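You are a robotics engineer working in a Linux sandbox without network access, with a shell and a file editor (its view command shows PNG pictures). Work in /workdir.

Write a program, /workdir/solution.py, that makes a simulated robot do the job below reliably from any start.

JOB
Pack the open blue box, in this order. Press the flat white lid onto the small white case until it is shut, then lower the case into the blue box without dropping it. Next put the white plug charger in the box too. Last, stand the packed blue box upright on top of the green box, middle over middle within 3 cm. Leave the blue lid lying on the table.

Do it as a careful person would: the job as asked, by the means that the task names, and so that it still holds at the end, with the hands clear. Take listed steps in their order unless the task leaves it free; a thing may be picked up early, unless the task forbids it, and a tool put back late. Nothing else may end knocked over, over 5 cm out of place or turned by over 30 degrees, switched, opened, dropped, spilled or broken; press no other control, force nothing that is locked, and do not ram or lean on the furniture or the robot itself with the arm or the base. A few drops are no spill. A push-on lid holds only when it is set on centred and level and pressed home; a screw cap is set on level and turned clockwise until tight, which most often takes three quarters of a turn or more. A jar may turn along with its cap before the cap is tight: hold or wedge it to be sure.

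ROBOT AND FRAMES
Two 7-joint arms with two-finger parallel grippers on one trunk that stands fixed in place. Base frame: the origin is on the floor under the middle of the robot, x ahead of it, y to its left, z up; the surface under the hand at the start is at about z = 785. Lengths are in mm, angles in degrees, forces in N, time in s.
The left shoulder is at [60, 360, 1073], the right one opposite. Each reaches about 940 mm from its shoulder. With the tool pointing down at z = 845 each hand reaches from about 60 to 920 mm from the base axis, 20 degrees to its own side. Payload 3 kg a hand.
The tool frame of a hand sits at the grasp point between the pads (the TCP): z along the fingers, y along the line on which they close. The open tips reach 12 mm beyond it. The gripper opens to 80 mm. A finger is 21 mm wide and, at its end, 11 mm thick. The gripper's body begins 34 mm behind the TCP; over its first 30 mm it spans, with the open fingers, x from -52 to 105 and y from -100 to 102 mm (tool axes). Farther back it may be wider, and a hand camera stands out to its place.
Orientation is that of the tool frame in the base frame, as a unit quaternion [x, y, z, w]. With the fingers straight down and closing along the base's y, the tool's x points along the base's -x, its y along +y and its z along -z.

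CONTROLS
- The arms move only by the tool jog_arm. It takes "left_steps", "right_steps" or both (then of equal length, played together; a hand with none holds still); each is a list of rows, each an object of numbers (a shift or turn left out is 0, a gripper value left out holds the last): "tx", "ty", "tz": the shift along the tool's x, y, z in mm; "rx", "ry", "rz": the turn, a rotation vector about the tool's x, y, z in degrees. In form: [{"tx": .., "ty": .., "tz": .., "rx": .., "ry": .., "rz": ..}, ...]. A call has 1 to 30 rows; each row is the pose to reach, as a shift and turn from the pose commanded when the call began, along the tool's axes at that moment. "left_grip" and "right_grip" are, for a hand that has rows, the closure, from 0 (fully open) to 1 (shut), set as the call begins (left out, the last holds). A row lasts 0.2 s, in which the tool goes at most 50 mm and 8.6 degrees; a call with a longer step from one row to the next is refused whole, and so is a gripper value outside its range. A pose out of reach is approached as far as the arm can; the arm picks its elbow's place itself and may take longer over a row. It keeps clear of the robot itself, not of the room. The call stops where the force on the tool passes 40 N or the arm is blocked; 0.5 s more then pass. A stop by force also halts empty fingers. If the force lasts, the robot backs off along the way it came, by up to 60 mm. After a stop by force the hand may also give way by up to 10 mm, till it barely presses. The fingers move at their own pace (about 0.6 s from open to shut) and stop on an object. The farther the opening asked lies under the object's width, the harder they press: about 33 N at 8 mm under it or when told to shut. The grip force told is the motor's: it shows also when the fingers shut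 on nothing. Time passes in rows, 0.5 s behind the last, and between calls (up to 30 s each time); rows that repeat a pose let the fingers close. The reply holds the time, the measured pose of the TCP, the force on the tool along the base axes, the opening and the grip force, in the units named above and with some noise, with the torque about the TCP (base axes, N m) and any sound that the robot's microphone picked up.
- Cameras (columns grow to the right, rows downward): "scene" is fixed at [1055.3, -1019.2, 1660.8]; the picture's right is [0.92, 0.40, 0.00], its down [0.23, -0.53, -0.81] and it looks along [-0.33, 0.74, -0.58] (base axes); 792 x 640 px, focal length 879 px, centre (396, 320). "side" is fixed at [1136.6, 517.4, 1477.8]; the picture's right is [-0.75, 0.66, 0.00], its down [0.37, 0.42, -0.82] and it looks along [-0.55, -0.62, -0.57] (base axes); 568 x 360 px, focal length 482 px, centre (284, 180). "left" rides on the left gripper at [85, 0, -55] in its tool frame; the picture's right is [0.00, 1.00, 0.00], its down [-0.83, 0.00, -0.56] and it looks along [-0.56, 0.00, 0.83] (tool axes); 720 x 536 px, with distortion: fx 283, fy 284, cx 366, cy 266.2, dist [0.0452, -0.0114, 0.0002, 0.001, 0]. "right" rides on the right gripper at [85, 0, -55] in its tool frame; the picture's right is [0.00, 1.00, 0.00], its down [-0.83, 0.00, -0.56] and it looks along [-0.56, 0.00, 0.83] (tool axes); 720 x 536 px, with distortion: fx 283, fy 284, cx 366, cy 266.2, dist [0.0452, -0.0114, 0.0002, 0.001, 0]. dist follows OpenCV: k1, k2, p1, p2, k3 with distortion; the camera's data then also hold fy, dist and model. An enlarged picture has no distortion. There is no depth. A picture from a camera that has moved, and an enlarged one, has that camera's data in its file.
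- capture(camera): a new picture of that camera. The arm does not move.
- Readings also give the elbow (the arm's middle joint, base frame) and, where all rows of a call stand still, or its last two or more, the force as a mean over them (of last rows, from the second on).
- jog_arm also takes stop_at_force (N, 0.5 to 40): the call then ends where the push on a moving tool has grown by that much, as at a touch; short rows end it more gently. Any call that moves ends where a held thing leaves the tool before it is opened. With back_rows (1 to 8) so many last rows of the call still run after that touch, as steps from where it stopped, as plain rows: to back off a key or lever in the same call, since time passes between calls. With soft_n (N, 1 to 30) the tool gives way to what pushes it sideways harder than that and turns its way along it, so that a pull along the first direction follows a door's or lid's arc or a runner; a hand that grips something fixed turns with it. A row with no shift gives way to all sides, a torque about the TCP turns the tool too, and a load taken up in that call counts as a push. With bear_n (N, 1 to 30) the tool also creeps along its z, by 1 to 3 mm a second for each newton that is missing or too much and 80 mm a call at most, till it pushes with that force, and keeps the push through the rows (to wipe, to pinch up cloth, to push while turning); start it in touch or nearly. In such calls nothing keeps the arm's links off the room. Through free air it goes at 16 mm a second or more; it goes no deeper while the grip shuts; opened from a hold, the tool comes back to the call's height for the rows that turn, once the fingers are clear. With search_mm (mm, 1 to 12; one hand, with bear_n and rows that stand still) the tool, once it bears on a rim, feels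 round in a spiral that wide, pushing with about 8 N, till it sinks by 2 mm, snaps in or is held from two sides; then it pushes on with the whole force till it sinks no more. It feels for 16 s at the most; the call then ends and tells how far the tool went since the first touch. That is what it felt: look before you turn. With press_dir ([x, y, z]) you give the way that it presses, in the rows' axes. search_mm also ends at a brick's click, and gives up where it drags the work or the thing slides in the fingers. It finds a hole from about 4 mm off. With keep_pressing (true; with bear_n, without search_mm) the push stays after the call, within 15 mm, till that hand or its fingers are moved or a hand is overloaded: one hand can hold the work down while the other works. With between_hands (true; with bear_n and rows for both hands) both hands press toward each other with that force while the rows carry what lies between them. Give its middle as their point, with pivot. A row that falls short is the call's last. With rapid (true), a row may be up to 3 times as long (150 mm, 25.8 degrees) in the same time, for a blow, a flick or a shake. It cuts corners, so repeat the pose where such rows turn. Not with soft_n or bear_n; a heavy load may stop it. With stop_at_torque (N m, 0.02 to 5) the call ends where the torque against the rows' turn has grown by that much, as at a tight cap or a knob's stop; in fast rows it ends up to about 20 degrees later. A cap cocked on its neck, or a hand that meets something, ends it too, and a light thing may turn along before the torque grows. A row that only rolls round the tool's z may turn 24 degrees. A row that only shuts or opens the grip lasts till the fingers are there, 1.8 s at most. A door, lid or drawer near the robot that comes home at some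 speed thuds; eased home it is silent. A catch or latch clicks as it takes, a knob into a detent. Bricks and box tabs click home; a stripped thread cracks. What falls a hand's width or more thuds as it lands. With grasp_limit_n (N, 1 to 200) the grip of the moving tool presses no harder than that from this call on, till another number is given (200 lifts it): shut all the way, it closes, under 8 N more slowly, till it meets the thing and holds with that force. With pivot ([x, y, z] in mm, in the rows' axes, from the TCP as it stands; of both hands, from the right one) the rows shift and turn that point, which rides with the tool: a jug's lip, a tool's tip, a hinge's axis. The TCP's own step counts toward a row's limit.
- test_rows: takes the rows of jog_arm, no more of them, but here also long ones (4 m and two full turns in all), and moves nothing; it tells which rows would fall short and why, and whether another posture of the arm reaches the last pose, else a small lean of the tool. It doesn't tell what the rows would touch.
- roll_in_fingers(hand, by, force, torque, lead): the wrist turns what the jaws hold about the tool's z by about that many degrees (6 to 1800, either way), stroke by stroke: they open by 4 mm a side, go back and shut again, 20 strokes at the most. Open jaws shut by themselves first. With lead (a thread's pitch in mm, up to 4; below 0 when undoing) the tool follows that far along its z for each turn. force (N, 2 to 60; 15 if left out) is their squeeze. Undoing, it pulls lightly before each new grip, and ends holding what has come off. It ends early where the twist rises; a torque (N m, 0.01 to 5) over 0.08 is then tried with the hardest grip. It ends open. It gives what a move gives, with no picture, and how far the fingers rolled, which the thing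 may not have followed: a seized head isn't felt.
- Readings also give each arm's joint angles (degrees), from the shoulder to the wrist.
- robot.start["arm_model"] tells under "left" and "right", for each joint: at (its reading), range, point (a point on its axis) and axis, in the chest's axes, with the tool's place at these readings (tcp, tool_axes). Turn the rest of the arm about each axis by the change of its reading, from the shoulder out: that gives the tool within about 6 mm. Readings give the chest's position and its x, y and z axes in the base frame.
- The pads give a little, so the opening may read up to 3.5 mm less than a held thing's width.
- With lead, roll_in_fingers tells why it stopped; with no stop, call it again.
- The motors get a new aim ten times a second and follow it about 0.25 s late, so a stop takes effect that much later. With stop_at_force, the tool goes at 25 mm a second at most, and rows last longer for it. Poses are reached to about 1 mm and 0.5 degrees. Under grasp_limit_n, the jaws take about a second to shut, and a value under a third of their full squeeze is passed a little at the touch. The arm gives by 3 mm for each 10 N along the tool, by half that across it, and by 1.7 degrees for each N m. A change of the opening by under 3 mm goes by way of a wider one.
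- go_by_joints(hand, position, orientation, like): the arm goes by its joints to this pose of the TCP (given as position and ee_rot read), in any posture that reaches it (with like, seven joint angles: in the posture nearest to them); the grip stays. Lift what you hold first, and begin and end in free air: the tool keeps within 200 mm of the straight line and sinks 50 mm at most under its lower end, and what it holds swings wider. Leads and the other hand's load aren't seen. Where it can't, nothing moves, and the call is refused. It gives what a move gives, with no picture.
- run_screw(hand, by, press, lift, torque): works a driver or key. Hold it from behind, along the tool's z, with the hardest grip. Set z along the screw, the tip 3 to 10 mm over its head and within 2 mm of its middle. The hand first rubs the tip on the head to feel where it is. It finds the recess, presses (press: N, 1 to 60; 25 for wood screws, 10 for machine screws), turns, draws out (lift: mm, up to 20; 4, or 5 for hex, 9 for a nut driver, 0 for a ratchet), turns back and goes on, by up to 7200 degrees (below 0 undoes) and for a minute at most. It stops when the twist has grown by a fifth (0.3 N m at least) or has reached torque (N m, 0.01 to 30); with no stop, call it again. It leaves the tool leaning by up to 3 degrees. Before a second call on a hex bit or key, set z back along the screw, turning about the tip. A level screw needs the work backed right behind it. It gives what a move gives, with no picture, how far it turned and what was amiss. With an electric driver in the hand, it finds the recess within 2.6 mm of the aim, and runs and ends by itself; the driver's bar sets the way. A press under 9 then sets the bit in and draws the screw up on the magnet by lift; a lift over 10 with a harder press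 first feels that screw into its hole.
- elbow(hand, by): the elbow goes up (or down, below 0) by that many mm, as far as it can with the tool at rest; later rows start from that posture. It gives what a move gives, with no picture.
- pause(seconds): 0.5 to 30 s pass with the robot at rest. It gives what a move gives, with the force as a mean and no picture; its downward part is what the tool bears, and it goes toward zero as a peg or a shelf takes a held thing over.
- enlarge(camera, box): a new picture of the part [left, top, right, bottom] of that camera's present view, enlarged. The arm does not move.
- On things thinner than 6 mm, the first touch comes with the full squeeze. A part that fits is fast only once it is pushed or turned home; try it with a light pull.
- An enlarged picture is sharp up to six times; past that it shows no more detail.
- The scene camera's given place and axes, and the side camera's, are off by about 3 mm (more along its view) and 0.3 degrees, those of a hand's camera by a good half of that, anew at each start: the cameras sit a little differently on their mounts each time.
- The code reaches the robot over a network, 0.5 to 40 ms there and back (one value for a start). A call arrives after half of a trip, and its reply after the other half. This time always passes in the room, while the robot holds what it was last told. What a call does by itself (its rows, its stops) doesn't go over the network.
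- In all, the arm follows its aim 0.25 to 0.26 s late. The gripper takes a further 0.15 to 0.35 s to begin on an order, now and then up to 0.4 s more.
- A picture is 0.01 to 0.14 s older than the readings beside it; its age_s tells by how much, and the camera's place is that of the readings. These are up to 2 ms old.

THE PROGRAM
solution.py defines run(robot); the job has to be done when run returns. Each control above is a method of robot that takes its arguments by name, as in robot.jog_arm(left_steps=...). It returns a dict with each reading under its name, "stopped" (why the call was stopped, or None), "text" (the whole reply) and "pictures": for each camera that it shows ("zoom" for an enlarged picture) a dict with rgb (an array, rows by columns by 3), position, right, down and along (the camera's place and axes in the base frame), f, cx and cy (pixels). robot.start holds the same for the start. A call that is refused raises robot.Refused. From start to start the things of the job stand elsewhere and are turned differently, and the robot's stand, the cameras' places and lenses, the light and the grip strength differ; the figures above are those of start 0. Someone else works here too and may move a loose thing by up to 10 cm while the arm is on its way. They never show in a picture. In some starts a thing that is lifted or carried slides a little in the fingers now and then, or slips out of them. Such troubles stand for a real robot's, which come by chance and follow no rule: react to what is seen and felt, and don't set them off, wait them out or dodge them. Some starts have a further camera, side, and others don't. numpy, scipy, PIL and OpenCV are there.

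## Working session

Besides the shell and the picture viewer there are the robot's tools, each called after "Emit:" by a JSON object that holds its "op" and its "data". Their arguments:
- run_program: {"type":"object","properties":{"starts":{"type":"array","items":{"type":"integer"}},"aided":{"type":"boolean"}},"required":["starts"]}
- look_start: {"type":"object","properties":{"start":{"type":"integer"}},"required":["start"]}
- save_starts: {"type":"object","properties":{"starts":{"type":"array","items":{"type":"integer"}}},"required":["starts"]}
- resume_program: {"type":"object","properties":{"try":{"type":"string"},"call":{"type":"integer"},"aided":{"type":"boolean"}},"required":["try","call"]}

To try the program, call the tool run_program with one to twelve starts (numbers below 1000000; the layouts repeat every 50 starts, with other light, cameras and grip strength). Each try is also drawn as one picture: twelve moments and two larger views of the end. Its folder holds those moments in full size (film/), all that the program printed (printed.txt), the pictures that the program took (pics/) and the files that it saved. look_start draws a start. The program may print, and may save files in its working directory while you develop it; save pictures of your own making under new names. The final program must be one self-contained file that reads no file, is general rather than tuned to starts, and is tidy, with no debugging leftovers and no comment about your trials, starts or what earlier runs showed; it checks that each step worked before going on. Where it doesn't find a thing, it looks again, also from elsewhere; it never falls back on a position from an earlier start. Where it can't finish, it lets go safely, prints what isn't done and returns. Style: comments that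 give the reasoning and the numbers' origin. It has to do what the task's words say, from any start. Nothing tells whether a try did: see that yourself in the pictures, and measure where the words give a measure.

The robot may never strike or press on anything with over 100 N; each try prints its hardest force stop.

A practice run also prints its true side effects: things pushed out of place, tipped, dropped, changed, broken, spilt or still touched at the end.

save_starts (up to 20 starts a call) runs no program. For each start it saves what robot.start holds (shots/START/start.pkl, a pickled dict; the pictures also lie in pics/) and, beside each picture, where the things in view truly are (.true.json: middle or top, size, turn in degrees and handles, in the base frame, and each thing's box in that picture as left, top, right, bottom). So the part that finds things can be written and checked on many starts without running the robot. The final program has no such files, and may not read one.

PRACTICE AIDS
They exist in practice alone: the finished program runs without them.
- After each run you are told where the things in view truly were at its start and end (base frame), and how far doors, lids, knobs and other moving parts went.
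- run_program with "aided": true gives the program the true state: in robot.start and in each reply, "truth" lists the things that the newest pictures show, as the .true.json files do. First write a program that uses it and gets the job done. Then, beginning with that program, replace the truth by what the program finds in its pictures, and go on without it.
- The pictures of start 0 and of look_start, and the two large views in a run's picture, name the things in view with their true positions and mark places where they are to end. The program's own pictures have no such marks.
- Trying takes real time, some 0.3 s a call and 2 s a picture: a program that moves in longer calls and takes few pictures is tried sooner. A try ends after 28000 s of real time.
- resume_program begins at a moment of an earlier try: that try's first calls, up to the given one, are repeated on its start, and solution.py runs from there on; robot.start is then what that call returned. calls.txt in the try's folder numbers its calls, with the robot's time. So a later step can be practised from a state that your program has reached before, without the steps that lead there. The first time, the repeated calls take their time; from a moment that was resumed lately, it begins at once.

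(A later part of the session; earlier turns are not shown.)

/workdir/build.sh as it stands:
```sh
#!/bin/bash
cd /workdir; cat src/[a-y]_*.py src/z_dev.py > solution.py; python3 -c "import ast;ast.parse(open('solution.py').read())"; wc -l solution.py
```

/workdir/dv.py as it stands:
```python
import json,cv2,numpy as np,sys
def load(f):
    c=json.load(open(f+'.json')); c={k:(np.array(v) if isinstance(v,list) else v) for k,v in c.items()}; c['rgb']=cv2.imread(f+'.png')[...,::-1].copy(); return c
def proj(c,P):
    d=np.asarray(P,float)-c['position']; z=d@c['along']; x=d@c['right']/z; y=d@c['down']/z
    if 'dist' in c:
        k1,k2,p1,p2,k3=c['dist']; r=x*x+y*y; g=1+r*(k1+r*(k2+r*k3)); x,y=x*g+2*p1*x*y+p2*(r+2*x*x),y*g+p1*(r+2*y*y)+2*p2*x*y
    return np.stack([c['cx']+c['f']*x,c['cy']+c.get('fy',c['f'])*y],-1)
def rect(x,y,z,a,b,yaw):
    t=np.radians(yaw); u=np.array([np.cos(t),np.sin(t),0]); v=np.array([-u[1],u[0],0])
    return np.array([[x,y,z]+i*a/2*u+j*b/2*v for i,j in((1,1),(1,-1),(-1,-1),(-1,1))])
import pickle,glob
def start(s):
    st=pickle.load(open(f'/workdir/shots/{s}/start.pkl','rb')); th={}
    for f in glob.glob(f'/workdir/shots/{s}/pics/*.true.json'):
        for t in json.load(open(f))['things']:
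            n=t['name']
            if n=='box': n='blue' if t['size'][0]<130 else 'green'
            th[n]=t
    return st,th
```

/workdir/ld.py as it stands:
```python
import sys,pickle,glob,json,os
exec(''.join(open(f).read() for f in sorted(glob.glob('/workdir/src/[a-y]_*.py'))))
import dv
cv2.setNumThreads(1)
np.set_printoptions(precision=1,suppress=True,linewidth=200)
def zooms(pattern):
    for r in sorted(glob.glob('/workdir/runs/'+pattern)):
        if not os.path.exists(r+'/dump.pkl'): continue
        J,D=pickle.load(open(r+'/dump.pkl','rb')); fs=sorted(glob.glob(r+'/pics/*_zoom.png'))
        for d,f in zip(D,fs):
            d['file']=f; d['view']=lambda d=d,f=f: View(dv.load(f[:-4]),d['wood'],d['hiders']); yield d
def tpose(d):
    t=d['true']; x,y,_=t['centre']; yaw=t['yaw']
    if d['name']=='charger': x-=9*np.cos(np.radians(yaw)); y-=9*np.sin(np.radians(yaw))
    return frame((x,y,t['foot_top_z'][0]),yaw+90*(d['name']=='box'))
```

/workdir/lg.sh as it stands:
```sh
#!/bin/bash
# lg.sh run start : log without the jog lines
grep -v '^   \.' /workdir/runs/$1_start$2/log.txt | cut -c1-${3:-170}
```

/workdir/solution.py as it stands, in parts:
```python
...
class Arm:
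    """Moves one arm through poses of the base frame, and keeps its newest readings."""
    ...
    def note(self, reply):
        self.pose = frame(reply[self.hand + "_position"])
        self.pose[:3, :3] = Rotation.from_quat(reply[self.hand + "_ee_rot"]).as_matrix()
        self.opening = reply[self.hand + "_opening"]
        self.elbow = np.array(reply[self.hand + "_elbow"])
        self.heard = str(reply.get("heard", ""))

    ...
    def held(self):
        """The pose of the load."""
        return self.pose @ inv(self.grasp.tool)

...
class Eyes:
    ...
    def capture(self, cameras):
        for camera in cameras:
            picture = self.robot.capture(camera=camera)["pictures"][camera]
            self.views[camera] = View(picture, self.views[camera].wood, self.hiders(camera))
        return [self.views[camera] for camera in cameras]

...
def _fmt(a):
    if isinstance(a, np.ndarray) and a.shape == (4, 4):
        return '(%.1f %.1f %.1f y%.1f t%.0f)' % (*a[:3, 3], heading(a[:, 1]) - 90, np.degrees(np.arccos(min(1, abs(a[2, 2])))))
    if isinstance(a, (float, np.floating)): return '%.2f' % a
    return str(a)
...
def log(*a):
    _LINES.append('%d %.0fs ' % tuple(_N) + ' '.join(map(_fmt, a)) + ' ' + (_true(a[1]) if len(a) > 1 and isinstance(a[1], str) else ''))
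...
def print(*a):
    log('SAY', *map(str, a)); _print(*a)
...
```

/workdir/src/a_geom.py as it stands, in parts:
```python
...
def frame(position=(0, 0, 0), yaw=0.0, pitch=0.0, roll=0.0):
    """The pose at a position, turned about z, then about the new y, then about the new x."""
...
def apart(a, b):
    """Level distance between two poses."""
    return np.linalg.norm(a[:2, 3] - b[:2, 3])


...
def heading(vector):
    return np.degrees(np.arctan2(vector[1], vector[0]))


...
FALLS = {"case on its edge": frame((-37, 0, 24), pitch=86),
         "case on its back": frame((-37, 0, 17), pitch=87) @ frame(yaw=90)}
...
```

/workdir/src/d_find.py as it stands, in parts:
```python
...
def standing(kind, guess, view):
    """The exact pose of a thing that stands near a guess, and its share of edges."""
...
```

Emit:
{"op": "resume_program", "data": {"try": "027_start27", "call": 56, "aided": true}}

```text
start 27: the program ran to its end; ended at 209 s after 67 calls; force stops 0; side effects: none; picture: runs/028_start27/film.png
truly, at the start (base frame, mm): small case middle [747.0, -123.0, 820.0], turned 22.0 degrees; box middle [740.0, -340.0, 833.0], turned -153.0 degrees; plug charger middle [695.0, -19.0, 797.0], turned -74.0 degrees; box middle [568.0, 148.0, 824.0], turned -137.0 degrees; stop button middle [794.0, 308.0, 884.0], slid to 0.0 (shut 0.0, open 6.0); stop button box middle [827.0, 323.0, 827.0], turned 24.0 degrees; box lid middle [360.0, -400.0, 798.0], turned 90.0 degrees; small case lid middle [860.0, 150.0, 790.0], turned 90.0 degrees
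truly, at the end (base frame, mm): small case middle [592.0, 122.0, 903.0], turned -46.0 degrees; box middle [568.0, 149.0, 912.0], turned -136.0 degrees; plug charger middle [547.0, 170.0, 880.0], turned -46.0 degrees; box middle [568.0, 148.0, 824.0], turned -137.0 degrees; box lid middle [360.0, -400.0, 798.0], turned 90.0 degrees; curled paper middle [580.0, -539.0, 803.0]
truly, parts that move: stop button slides from 0 (shut) to 6 (open) mm: 0 at the start, 0 to 0 on the way, 0 at the end; right table drawer slides from 0 (shut) to 340 (open) mm: 0 at the start, 0 to 0 on the way, 0 at the end; middle table drawer slides from 0 (shut) to 340 (open) mm: 0 at the start, 0 to 0 on the way, 0 at the end
Done.
```

```bash
cd /workdir && ./lg.sh 028 27 170 | head -24
```

```text
5 0s identified charger (696.1 -9.0 785.0 y-254.2 t0) (697.6 -7.1 785.0 y-74.2 t0) 0.99 TRUE(693 -10 785 y-74 t0)
5 0s survey missing [] [('green box', 1.88), ('box', 1.33), ('charger', 1.11)] 
10 0s identified shut case (751.2 -119.3 785.0 y-153.0 t0) (751.6 -119.6 785.0 y-158.1 t0) 0.30 TRUE(747 -121 785 y22 t0)
10 0s survey missing [] [('green box', 1.89), ('box', 1.33), ('shut case', 0.93), ('charger', 1.17)] 
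13 134s measure shut case right (748.1 -120.9 785.0 y-157.9 t0) True 1.00 -0.47 TRUE(747 -121 785 y22 t0)
16 139s closed shut case right (747.7 -121.7 859.6 y22.3 t0) 40.20 cost 34 TRUE(747 -121 785 y22 t1)
19 143s in hand shut case right (742.3 -338.1 910.2 y-243.2 t1) True 0.84 [ 0.9 -0.1  1.4] 0.84 TRUE(743 -339 912 y-63 t0)
20 143s measure box right (738.8 -339.0 785.0 y-243.0 t0) True 0.99 -0.47 TRUE(740 -340 785 y-63 t0)
22 152s lowered shut case (754.8 -370.5 863.7 y-63.0 t1) [-0.1 -0.6 -1.7] True TRUE(755 -371 789 y-63 t1)
26 155s measure box right (739.8 -339.2 785.0 y-243.4 t0) True 0.98 -0.47 TRUE(740 -340 785 y-63 t0)
27 155s in box shut case (754.2 -370.0 789.0 y-243.2 t0) 0.97 TRUE(755 -372 789 y-63 t0)
32 166s measure charger right (693.1 -9.7 785.0 y-74.5 t0) True 0.96 -1.75 TRUE(693 -10 785 y-74 t0)
35 170s closed charger right (693.4 -9.6 803.3 y-254.8 t0) 35.20 cost 42 TRUE(694 -10 785 y-75 t0)
38 175s in hand charger right (741.1 -337.6 910.3 y-63.7 t0) True 0.96 [-0.4 -0.6  0.1] 0.65 TRUE(741 -339 910 y-64 t0)
39 175s measure box right (740.5 -339.4 785.0 y-243.1 t0) True 0.94 -1.75 TRUE(740 -340 785 y-63 t0)
40 175s measure shut case right (754.8 -369.9 789.0 y-243.0 t0) True 0.93 -2.95 TRUE(755 -372 789 y-63 t0)
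42 180s lowered charger (722.3 -305.0 862.8 y-242.5 t1) [ 0.2 -0.5 -0.2] False TRUE(722 -305 844 y-63 t1)
46 184s measure box right (740.6 -339.8 785.0 y-243.2 t0) True 0.94 -2.95 TRUE(740 -340 785 y-63 t0)
47 184s in box charger (724.4 -309.4 789.0 y-243.2 t0) 0.94 TRUE(722 -305 789 y-63 t0)
50 187s measure box right (740.6 -338.3 785.0 y-243.1 t0) True 0.91 -2.95 TRUE(740 -340 785 y-63 t0)
53 192s closed box right (688.9 -365.0 861.8 y-243.1 t0) 4.90 cost 21 TRUE(741 -339 785 y-63 t0)
58 198s both box (576.1 146.2 888.1 y-227.3 t0) guess (572.3 147.2 888.1 y-226.5 t0) 0.72 TRUE(573 147 889 y-47 t0)
58 198s both green box (571.5 147.6 785.0 y43.5 t0) 0.96 TRUE(568 148 785 y-137 t0)
60 202s lowered box (526.2 108.2 941.1 y-225.6 t0) [ 0.   0.2 -0.6] True TRUE(568 149 864 y-46 t1)
```

View /workdir/runs/028_start27/film.png

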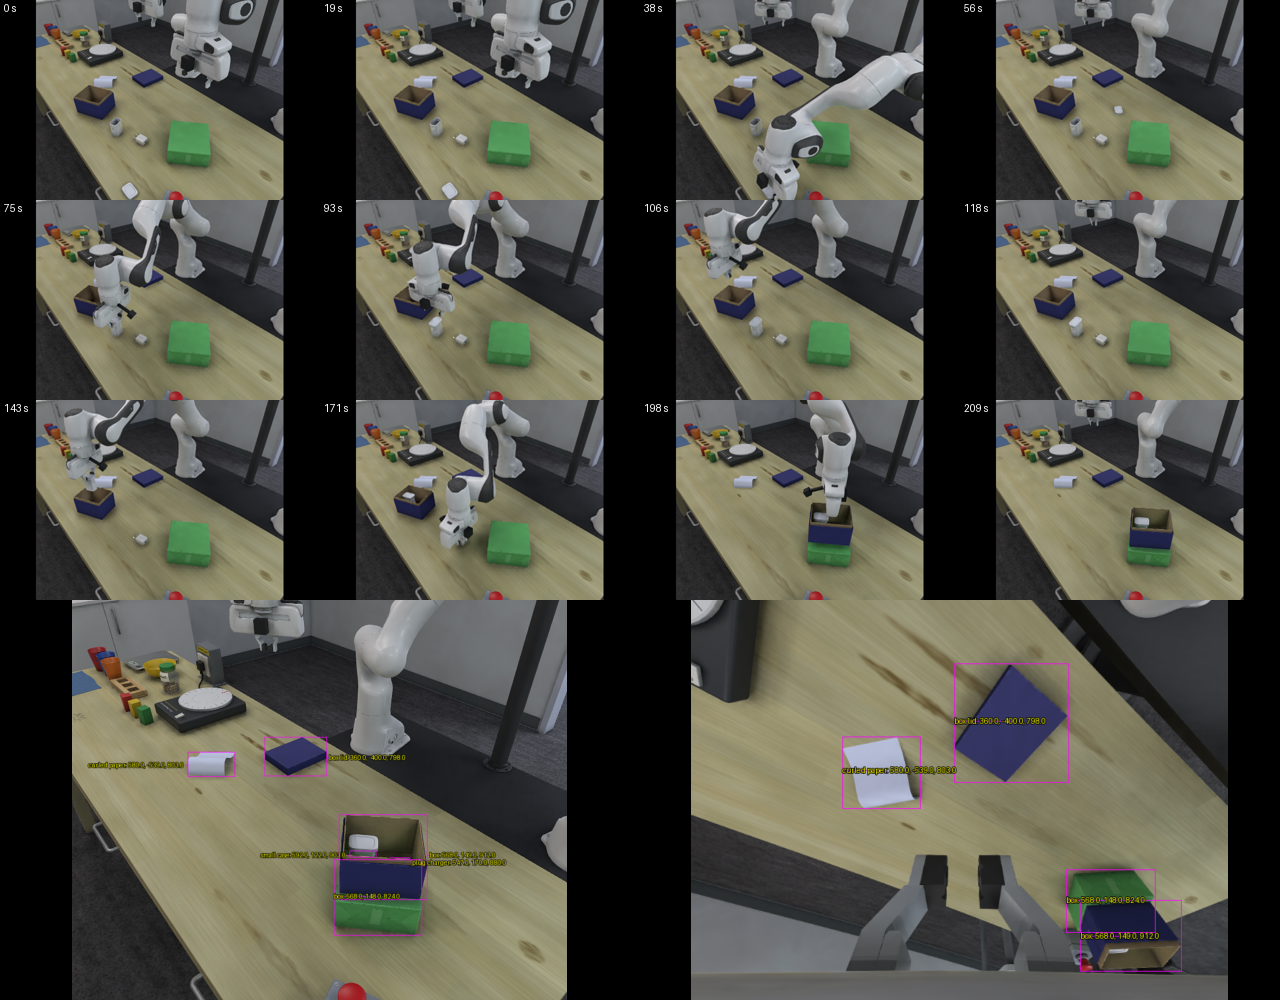

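```bash
cd /workdir && cat > src/z_topple.txt <<'E'

# fault injection (practice only): topples the shut case once
_PLAN = {}
_follow = Arm.follow
def _faulty(a, poses, **o):
    if a.load == 'shut case' and not o and not _PLAN:
        k = _PLAN['k'] = int(round(a.robot.start['left_position'][0] * 10))
        ax, sg = (('ry', 1), ('ry', -1), ('rx', 1), ('rx', -1))[k % 4]
        print('INJECT', ax, sg, _fmt(a.held()))
        J = lambda rows, **kw: a.robot.jog_arm(**{a.hand + '_steps': rows}, **{a.hand + '_' + x: v for x, v in kw.items()})
        J([{'tz': -30}, {'tz': -55}])
        J([{ax: sg * 7.5 * i} for i in range(1, 7)])
        J([{}] * 4, grip=0)
        J([{ax: -sg * 7.5 * i} for i in range(1, 7)])
        r = J([{}] * 4, grip=1); a.note(r); a.aim = a.pose
        a.robot.capture(camera='scene'); log('after', a.load)
        poses = [a.aim]
    return _follow(a, poses, **o)
Arm.follow = _faulty
E
./build.sh; cat src/z_topple.txt >> solution.py; python3 - <<'E'
import pickle
for s in range(40):
    st=pickle.load(open(f'/workdir/shots/{s}/start.pkl','rb'))
    print(s,int(round(st['left_position'][0]*10))%4,end='; ')
E
```

```text
1506 solution.py
0 1; 1 2; 2 2; 3 3; 4 2; 5 1; 6 3; 7 0; 8 3; 9 1; 10 2; 11 2; 12 2; 13 0; 14 3; 15 2; 16 2; 17 1; 18 2; 19 3; 20 0; 21 0; 22 2; 23 0; 24 1; 25 2; 26 0; 27 2; 28 1; 29 3; 30 2; 31 1; 32 1; 33 0; 34 3; 35 2; 36 1; 37 3; 38 1; 39 1; 
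```

Emit:
{"op": "run_program", "data": {"starts": [21,24,25,19,26,32], "aided": true}}

```text
start 21: the program ran to its end; ended at 312 s after 150 calls; force stops 0; side effects: none; picture: runs/029_start21/film.png
truly, at the start (base frame, mm): small case middle [697.0, -55.0, 820.0], turned 176.0 degrees; box middle [600.0, -189.0, 833.0], turned -120.0 degrees; plug charger middle [861.0, -159.0, 797.0], turned 29.0 degrees; box middle [314.0, -66.0, 824.0], turned -173.0 degrees; stop button middle [794.0, 308.0, 884.0], slid to 0.0 (shut 0.0, open 6.0); curled paper middle [580.0, -539.0, 803.0]; box lid middle [280.0, -400.0, 798.0], turned 90.0 degrees
truly, at the end (base frame, mm): small case middle [594.0, -48.0, 811.0], turned 175.0 degrees; box middle [600.0, -189.0, 833.0], turned -120.0 degrees; plug charger middle [861.0, -159.0, 797.0], turned 29.0 degrees; box middle [314.0, -66.0, 824.0], turned -173.0 degrees; box lid middle [280.0, -400.0, 798.0], turned 90.0 degrees; curled paper middle [580.0, -539.0, 803.0]
truly, parts that move: stop button slides from 0 (shut) to 6 (open) mm: 0 at the start, 0 to 0 on the way, 0 at the end; right table drawer slides from 0 (shut) to 340 (open) mm: 0 at the start, 0 to 0 on the way, 0 at the end
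INJECT ry 1 (694.6 -55.1 785.9 y-5.0 t0)
Setback: the shut case slipped out of the fingers
Setback: the fallen case is out of reach
Setback: the fallen case is out of reach
Setback: the fallen case is out of reach
Setback: the fallen case is out of reach
Setback: the fallen case is out of reach
Setback: the fallen case is out of reach
Setback: the fallen case is out of reach
Setback: the fallen case is out of reach
Setback: the fallen case is out of reach
Setback: the fallen case is out of reach
Setback: the fallen case is out of reach
Not done: lower the case into the blue box; put the charger in the blue box; stand the blue box on the green box

start 24: the program ran to its end; ended at 247 s after 141 calls; force stops 0; side effects: none; picture: runs/029_start24/film.png
truly, at the start (base frame, mm): small case middle [703.0, 104.0, 820.0], turned 0.0 degrees; box middle [793.0, -333.0, 833.0], turned 31.0 degrees; plug charger middle [764.0, -77.0, 797.0], turned -164.0 degrees; box middle [581.0, -121.0, 824.0], turned -157.0 degrees; stop button middle [794.0, 408.0, 884.0], slid to 0.0 (shut 0.0, open 6.0); curled paper middle [580.0, -439.0, 803.0]; small case lid middle [820.0, 136.0, 790.0], turned 90.0 degrees; stop button box middle [827.0, 423.0, 827.0], turned 24.0 degrees
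truly, at the end (base frame, mm): small case middle [693.0, 103.0, 812.0], turned -75.0 degrees; box middle [793.0, -333.0, 833.0], turned 31.0 degrees; plug charger middle [764.0, -77.0, 797.0], turned -164.0 degrees; box middle [581.0, -121.0, 824.0], turned -157.0 degrees; box lid middle [320.0, -414.0, 798.0], turned 90.0 degrees; curled paper middle [580.0, -439.0, 803.0]; turntable switch middle [546.0, -715.0, 835.0], turned to -9.0 degrees (shut -9.0, open 9.0); turntable platter middle [410.0, -780.0, 837.0], turned to -0.0 degrees (shut 0.0, open 360.0); scan turntable middle [435.0, -780.0, 809.0], turned 90.0 degrees
truly, parts that move: stop button slides from 0 (shut) to 6 (open) mm: 0 at the start, 0 to 0 on the way, 0 at the end; turntable switch turns from -9 (shut) to 9 (open) degrees: -9 at the start, -9 to -9 on the way, -9 at the end; turntable platter turns from 0 (shut) to 360 (open) degrees: -0 at the start, -0 to -0 on the way, -0 at the end; right table drawer slides from 0 (shut) to 340 (open) mm: 0 at the start, 0 to 0 on the way, 0 at the end
INJECT ry -1 (703.6 106.4 785.3 y-180.0 t0)
Setback: the shut case slipped out of the fingers
Setback: the shut case is not where it was
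Setback: the shut case is not where it was
Setback: the shut case is not where it was
Setback: the shut case is not where it was
Setback: the shut case is not where it was
Setback: the shut case is not where it was
Setback: the shut case is not where it was
Setback: the shut case is not where it was
Setback: the shut case is not where it was
Setback: the shut case is not where it was
Setback: the shut case is not where it was
Not done: lower the case into the blue box; put the charger in the blue box; stand the blue box on the green box

start 25: the program ran to its end; ended at 461 s after 251 calls; force stops 0; side effects: white case was dropped, not set down; picture: runs/029_start25/film.png
truly, at the start (base frame, mm): small case middle [400.0, -167.0, 820.0], turned -36.0 degrees; box middle [632.0, 154.0, 833.0], turned 172.0 degrees; plug charger middle [594.0, -193.0, 797.0], turned -160.0 degrees; box middle [779.0, -467.0, 824.0], turned -62.0 degrees; stop button middle [506.0, -458.0, 884.0], slid to 0.0 (shut 0.0, open 6.0); small case lid middle [442.0, -300.0, 790.0], turned -90.0 degrees; stop button box middle [473.0, -472.0, 827.0], turned -156.0 degrees; curled paper middle [720.0, 389.0, 803.0]; box lid middle [942.0, 250.0, 798.0], turned -90.0 degrees
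truly, at the end (base frame, mm): small case middle [518.0, -68.0, 804.0], turned -59.0 degrees; box middle [632.0, 154.0, 833.0], turned 172.0 degrees; plug charger middle [594.0, -193.0, 797.0], turned -160.0 degrees; box middle [779.0, -467.0, 824.0], turned -62.0 degrees; stop button middle [506.0, -458.0, 884.0], slid to 0.0 (shut 0.0, open 6.0); stop button box middle [473.0, -472.0, 827.0], turned -156.0 degrees
truly, parts that move: stop button slides from 0 (shut) to 6 (open) mm: 0 at the start, 0 to 0 on the way, 0 at the end; middle table drawer slides from 0 (shut) to 340 (open) mm: 0 at the start, 0 to 0 on the way, 0 at the end; turntable switch turns from -9 (shut) to 9 (open) degrees: -9 at the start, -9 to -9 on the way, -9 at the end; turntable platter turns from 0 (shut) to 360 (open) degrees: -0 at the start, -0 to -0 on the way, -0 at the end
INJECT rx 1 (400.3 -166.9 785.0 y-216.0 t0)
Setback: the shut case slipped out of the fingers
Setback: the case on its edge is not where it was
Setback: the case on its edge is not where it was
Setback: the case on its edge is not where it was
Setback: the case on its edge is not where it was
Setback: the case on its edge is not where it was
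Setback: the case on its edge is not where it was
Setback: the case on its edge is not where it was
Setback: the case on its edge is not where it was
Setback: the case on its edge is not where it was
Setback: the case on its edge is not where it was
Setback: the case on its edge is not where it was
Not done: lower the case into the blue box; put the charger in the blue box; stand the blue box on the green box

start 19: the program ran to its end; ended at 586 s after 300 calls; force stops 0; side effects: white case was dropped, not set down; picture: runs/029_start19/film.png
truly, at the start (base frame, mm): small case middle [716.0, 110.0, 820.0], turned -151.0 degrees; box middle [564.0, 206.0, 833.0], turned 25.0 degrees; plug charger middle [377.0, -26.0, 797.0], turned -169.0 degrees; box middle [757.0, -223.0, 824.0], turned -3.0 degrees; small case lid middle [430.0, -97.0, 790.0], turned -90.0 degrees; stop button middle [456.0, -408.0, 884.0], slid to 0.0 (shut 0.0, open 6.0); stop button box middle [423.0, -422.0, 827.0], turned -156.0 degrees
truly, at the end (base frame, mm): small case middle [762.0, 28.0, 804.0], turned -151.0 degrees; box middle [564.0, 206.0, 833.0], turned 25.0 degrees; plug charger middle [377.0, -26.0, 797.0], turned -169.0 degrees; box middle [757.0, -223.0, 824.0], turned -3.0 degrees; stop button middle [456.0, -408.0, 884.0], slid to 0.0 (shut 0.0, open 6.0); stop button box middle [423.0, -422.0, 827.0], turned -156.0 degrees; curled paper middle [670.0, 439.0, 803.0]
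truly, parts that move: stop button slides from 0 (shut) to 6 (open) mm: 0 at the start, 0 to 0 on the way, 0 at the end; right table drawer slides from 0 (shut) to 340 (open) mm: 0 at the start, 0 to 0 on the way, 0 at the end
INJECT rx -1 (718.1 112.5 785.4 y29.2 t0)
Setback: the shut case slipped out of the fingers
Setback: the fallen case is out of reach
Setback: the fallen case is out of reach
Setback: the fallen case is out of reach
Setback: the fallen case is out of reach
Setback: the fallen case is out of reach
Setback: the fallen case is out of reach
Setback: the fallen case is out of reach
Setback: the fallen case is out of reach
Setback: the fallen case is out of reach
Setback: the fallen case is out of reach
Setback: the fallen case is out of reach
Not done: lower the case into the blue box; put the charger in the blue box; stand the blue box on the green box

start 26: the program ran to its end; ended at 214 s after 140 calls; force stops 0; side effects: none; picture: runs/029_start26/film.png
truly, at the start (base frame, mm): small case middle [666.0, 242.0, 820.0], turned 120.0 degrees; box middle [398.0, -228.0, 833.0], turned 114.0 degrees; plug charger middle [727.0, -136.0, 797.0], turned 65.0 degrees; box middle [296.0, 126.0, 824.0], turned -123.0 degrees; stop button middle [794.0, 408.0, 884.0], slid to 0.0 (shut 0.0, open 6.0); box lid middle [320.0, -413.0, 798.0], turned 90.0 degrees; curled paper middle [580.0, -439.0, 803.0]
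truly, at the end (base frame, mm): small case middle [665.0, 227.0, 811.0], turned 107.0 degrees; box middle [398.0, -228.0, 833.0], turned 114.0 degrees; plug charger middle [727.0, -136.0, 797.0], turned 65.0 degrees; box middle [296.0, 126.0, 824.0], turned -123.0 degrees; box lid middle [320.0, -413.0, 798.0], turned 90.0 degrees; curled paper middle [580.0, -439.0, 803.0]; turntable switch middle [546.0, -715.0, 835.0], turned to -9.0 degrees (shut -9.0, open 9.0); turntable platter middle [410.0, -780.0, 837.0], turned to -0.0 degrees (shut 0.0, open 360.0); scan turntable middle [435.0, -780.0, 809.0], turned 90.0 degrees
truly, parts that move: stop button slides from 0 (shut) to 6 (open) mm: 0 at the start, 0 to 0 on the way, 0 at the end; turntable switch turns from -9 (shut) to 9 (open) degrees: -9 at the start, -9 to -9 on the way, -9 at the end; turntable platter turns from 0 (shut) to 360 (open) degrees: -0 at the start, -0 to -0 on the way, -0 at the end; right table drawer slides from 0 (shut) to 340 (open) mm: 0 at the start, 0 to 0 on the way, 0 at the end
INJECT ry 1 (668.9 239.6 785.7 y-239.9 t0)
Setback: the shut case slipped out of the fingers
Setback: the shut case is not where it was
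Setback: the shut case is not where it was
Setback: the shut case is not where it was
Setback: the shut case is not where it was
Setback: the shut case is not where it was
Setback: the shut case is not where it was
Setback: the shut case is not where it was
Setback: the shut case is not where it was
Setback: the shut case is not where it was
Setback: the shut case is not where it was
Setback: the shut case is not where it was
Not done: lower the case into the blue box; put the charger in the blue box; stand the blue box on the green box

start 32: the program ran to its end; ended at 217 s after 142 calls; force stops 0; side effects: white case was dropped, not set down; picture: runs/029_start32/film.png
truly, at the start (base frame, mm): small case middle [600.0, -42.0, 820.0], turned -58.0 degrees; box middle [782.0, -149.0, 833.0], turned 107.0 degrees; plug charger middle [849.0, -366.0, 797.0], turned -65.0 degrees; box middle [521.0, 123.0, 824.0], turned -65.0 degrees; stop button middle [794.0, 358.0, 884.0], slid to 0.0 (shut 0.0, open 6.0); curled paper middle [580.0, -489.0, 803.0]; small case lid middle [820.0, 40.0, 790.0], turned 90.0 degrees; stop button box middle [827.0, 372.0, 827.0], turned 24.0 degrees
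truly, at the end (base frame, mm): small case middle [606.0, -51.0, 811.0], turned -58.0 degrees; box middle [782.0, -149.0, 833.0], turned 107.0 degrees; plug charger middle [849.0, -366.0, 797.0], turned -65.0 degrees; box middle [521.0, 123.0, 824.0], turned -65.0 degrees; box lid middle [320.0, -510.0, 798.0], turned 90.0 degrees; curled paper middle [580.0, -489.0, 803.0]; turntable switch middle [545.0, -765.0, 835.0], turned to -9.0 degrees (shut -9.0, open 9.0)
truly, parts that move: stop button slides from 0 (shut) to 6 (open) mm: 0 at the start, 0 to 0 on the way, 0 at the end; turntable switch turns from -9 (shut) to 9 (open) degrees: -9 at the start, -9 to -9 on the way, -9 at the end; right table drawer slides from 0 (shut) to 340 (open) mm: 0 at the start, 0 to 0 on the way, 0 at the end; turntable platter turns from 0 (shut) to 360 (open) degrees: -0 at the start, -0 to -0 on the way, -0 at the end
INJECT ry -1 (598.9 -41.2 785.3 y-237.9 t0)
Setback: the shut case slipped out of the fingers
Setback: the shut case is not where it was
Setback: the shut case is not where it was
Setback: the shut case is not where it was
Setback: the shut case is not where it was
Setback: the shut case is not where it was
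Setback: the shut case is not where it was
Setback: the shut case is not where it was
Setback: the shut case is not where it was
Setback: the shut case is not where it was
Setback: the shut case is not where it was
Setback: the shut case is not where it was
Not done: lower the case into the blue box; put the charger in the blue box; stand the blue box on the green box
```

```bash
cd /workdir && ./lg.sh 029 25 150 | sed -n '/INJECT/,$p' | head -14; cat > t_fall.py <<'E'
exec(open('ld.py').read())
for s in (25,24,26,32):
  c=0
  for d in zooms('029_start%d'%s):
    if 'case' in d['name'] and d['true'] and d['true']['tilt']>60 and apart(d['guess'],frame(d['true']['centre']))<60:
        v=d['view'](); g=d['guess']; c+=1
        print(s,d['n'],d['name'],d['cam'],d['true']['centre'],' '.join('%s %.2f (%.0f %.0f %.0f)'%(k[-4:],e,p[0,3],p[1,3],heading(p[:,0])) for k in ('shut case',*FALLS) for p,e in [standing(k,g,v)]))
        if c>(6 if s==25 else 1): break
E
python3 t_fall.py
```

```text
27 56s SAY INJECT rx 1 (400.3 -166.9 785.0 y-216.0 t0) 
33 67s after shut case TRUE(518 -68 785 y-59 t87)
34 68s SAY Setback: the shut case slipped out of the fingers 
40 71s identified shut case (537.0 -60.3 785.0 y-255.0 t0) None 0.53 TRUE(518 -68 785 y-59 t87)
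41 71s identified shut case (525.8 -70.9 785.0 y-150.8 t0) None 1.00 TRUE(518 -68 785 y-59 t87)
43 71s identified shut case (695.2 369.6 785.0 y-264.0 t0) None 0.55 TRUE(518 -68 785 y-59 t87)
44 71s identified case on its edge (522.4 -73.0 785.0 y28.5 t0) None 0.99 TRUE(518 -68 785 y-59 t87)
46 71s identified case on its edge (711.5 368.7 785.0 y-140.2 t0) (707.2 376.8 785.0 y-150.4 t0) 0.74 TRUE(518 -68 785 y-59 t87)
46 71s survey missing [] [('green box', 1.64), ('box', 2.06), ('charger', 1.26)] 
51 97s measure case on its edge left (707.2 376.8 785.0 y-150.4 t0) False 0.45 0.00 TRUE(518 -68 785 y-59 t87)
52 99s SAY Setback: the case on its edge is not where it was 
58 102s identified shut case (530.5 -67.5 785.0 y-150.8 t0) None 1.00 TRUE(518 -68 785 y-59 t87)
59 102s identified shut case (532.2 -65.5 785.0 y-132.8 t0) None 1.00 TRUE(518 -68 785 y-59 t87)
61 102s identified shut case (692.7 370.3 785.0 y-259.5 t0) None 0.74 TRUE(518 -68 785 y-59 t87)
25 40 shut case side [518.0, -68.0, 804.0] case 0.40 (531 -58 123) edge 0.42 (532 -59 18) back 1.00 (516 -70 31)
25 41 shut case side [518.0, -68.0, 804.0] case 0.40 (531 -58 -58) edge 0.42 (520 -72 -163) back 1.00 (516 -70 31)
25 44 case on its edge scene [518.0, -68.0, 804.0] case 0.42 (557 -81 32) edge 0.42 (523 -77 29) back 0.99 (518 -70 31)
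25 58 shut case side [518.0, -68.0, 804.0] case 0.33 (547 -43 -160) edge 0.42 (521 -72 -163) back 1.00 (516 -70 31)
25 59 shut case side [518.0, -68.0, 804.0] case 0.36 (544 -51 -58) edge 0.42 (531 -59 18) back 1.00 (516 -70 31)
25 62 case on its edge right [518.0, -68.0, 804.0] case 0.42 (506 -115 33) edge 0.39 (510 -90 17) back 0.94 (521 -64 31)
25 63 case on its edge right [518.0, -68.0, 804.0] case 0.39 (506 -115 34) edge 0.37 (523 -71 28) back 0.96 (521 -64 31)
24 45 shut case right [693.0, 103.0, 812.0] case 0.28 (678 101 -177) edge 0.36 (690 107 -16) back 0.19 (699 103 -177)
24 54 shut case right [693.0, 103.0, 812.0] case 0.35 (703 102 -159) edge 0.58 (693 103 -168) back 0.51 (690 98 -2)
26 42 shut case left [665.0, 227.0, 811.0] case 0.45 (669 236 106) edge 1.00 (670 223 -69) back 0.38 (681 213 -68)
26 51 shut case left [665.0, 227.0, 811.0] case 0.44 (670 236 106) edge 1.00 (670 223 -69) back 0.38 (681 213 -68)
32 45 shut case right [606.0, -51.0, 811.0] case 0.33 (606 -64 122) edge 1.00 (607 -52 -58) back 0.24 (603 -45 123)
32 54 shut case right [606.0, -51.0, 811.0] case 0.42 (607 -41 117) edge 1.00 (609 -54 -58) back 0.62 (603 -58 -58)
```

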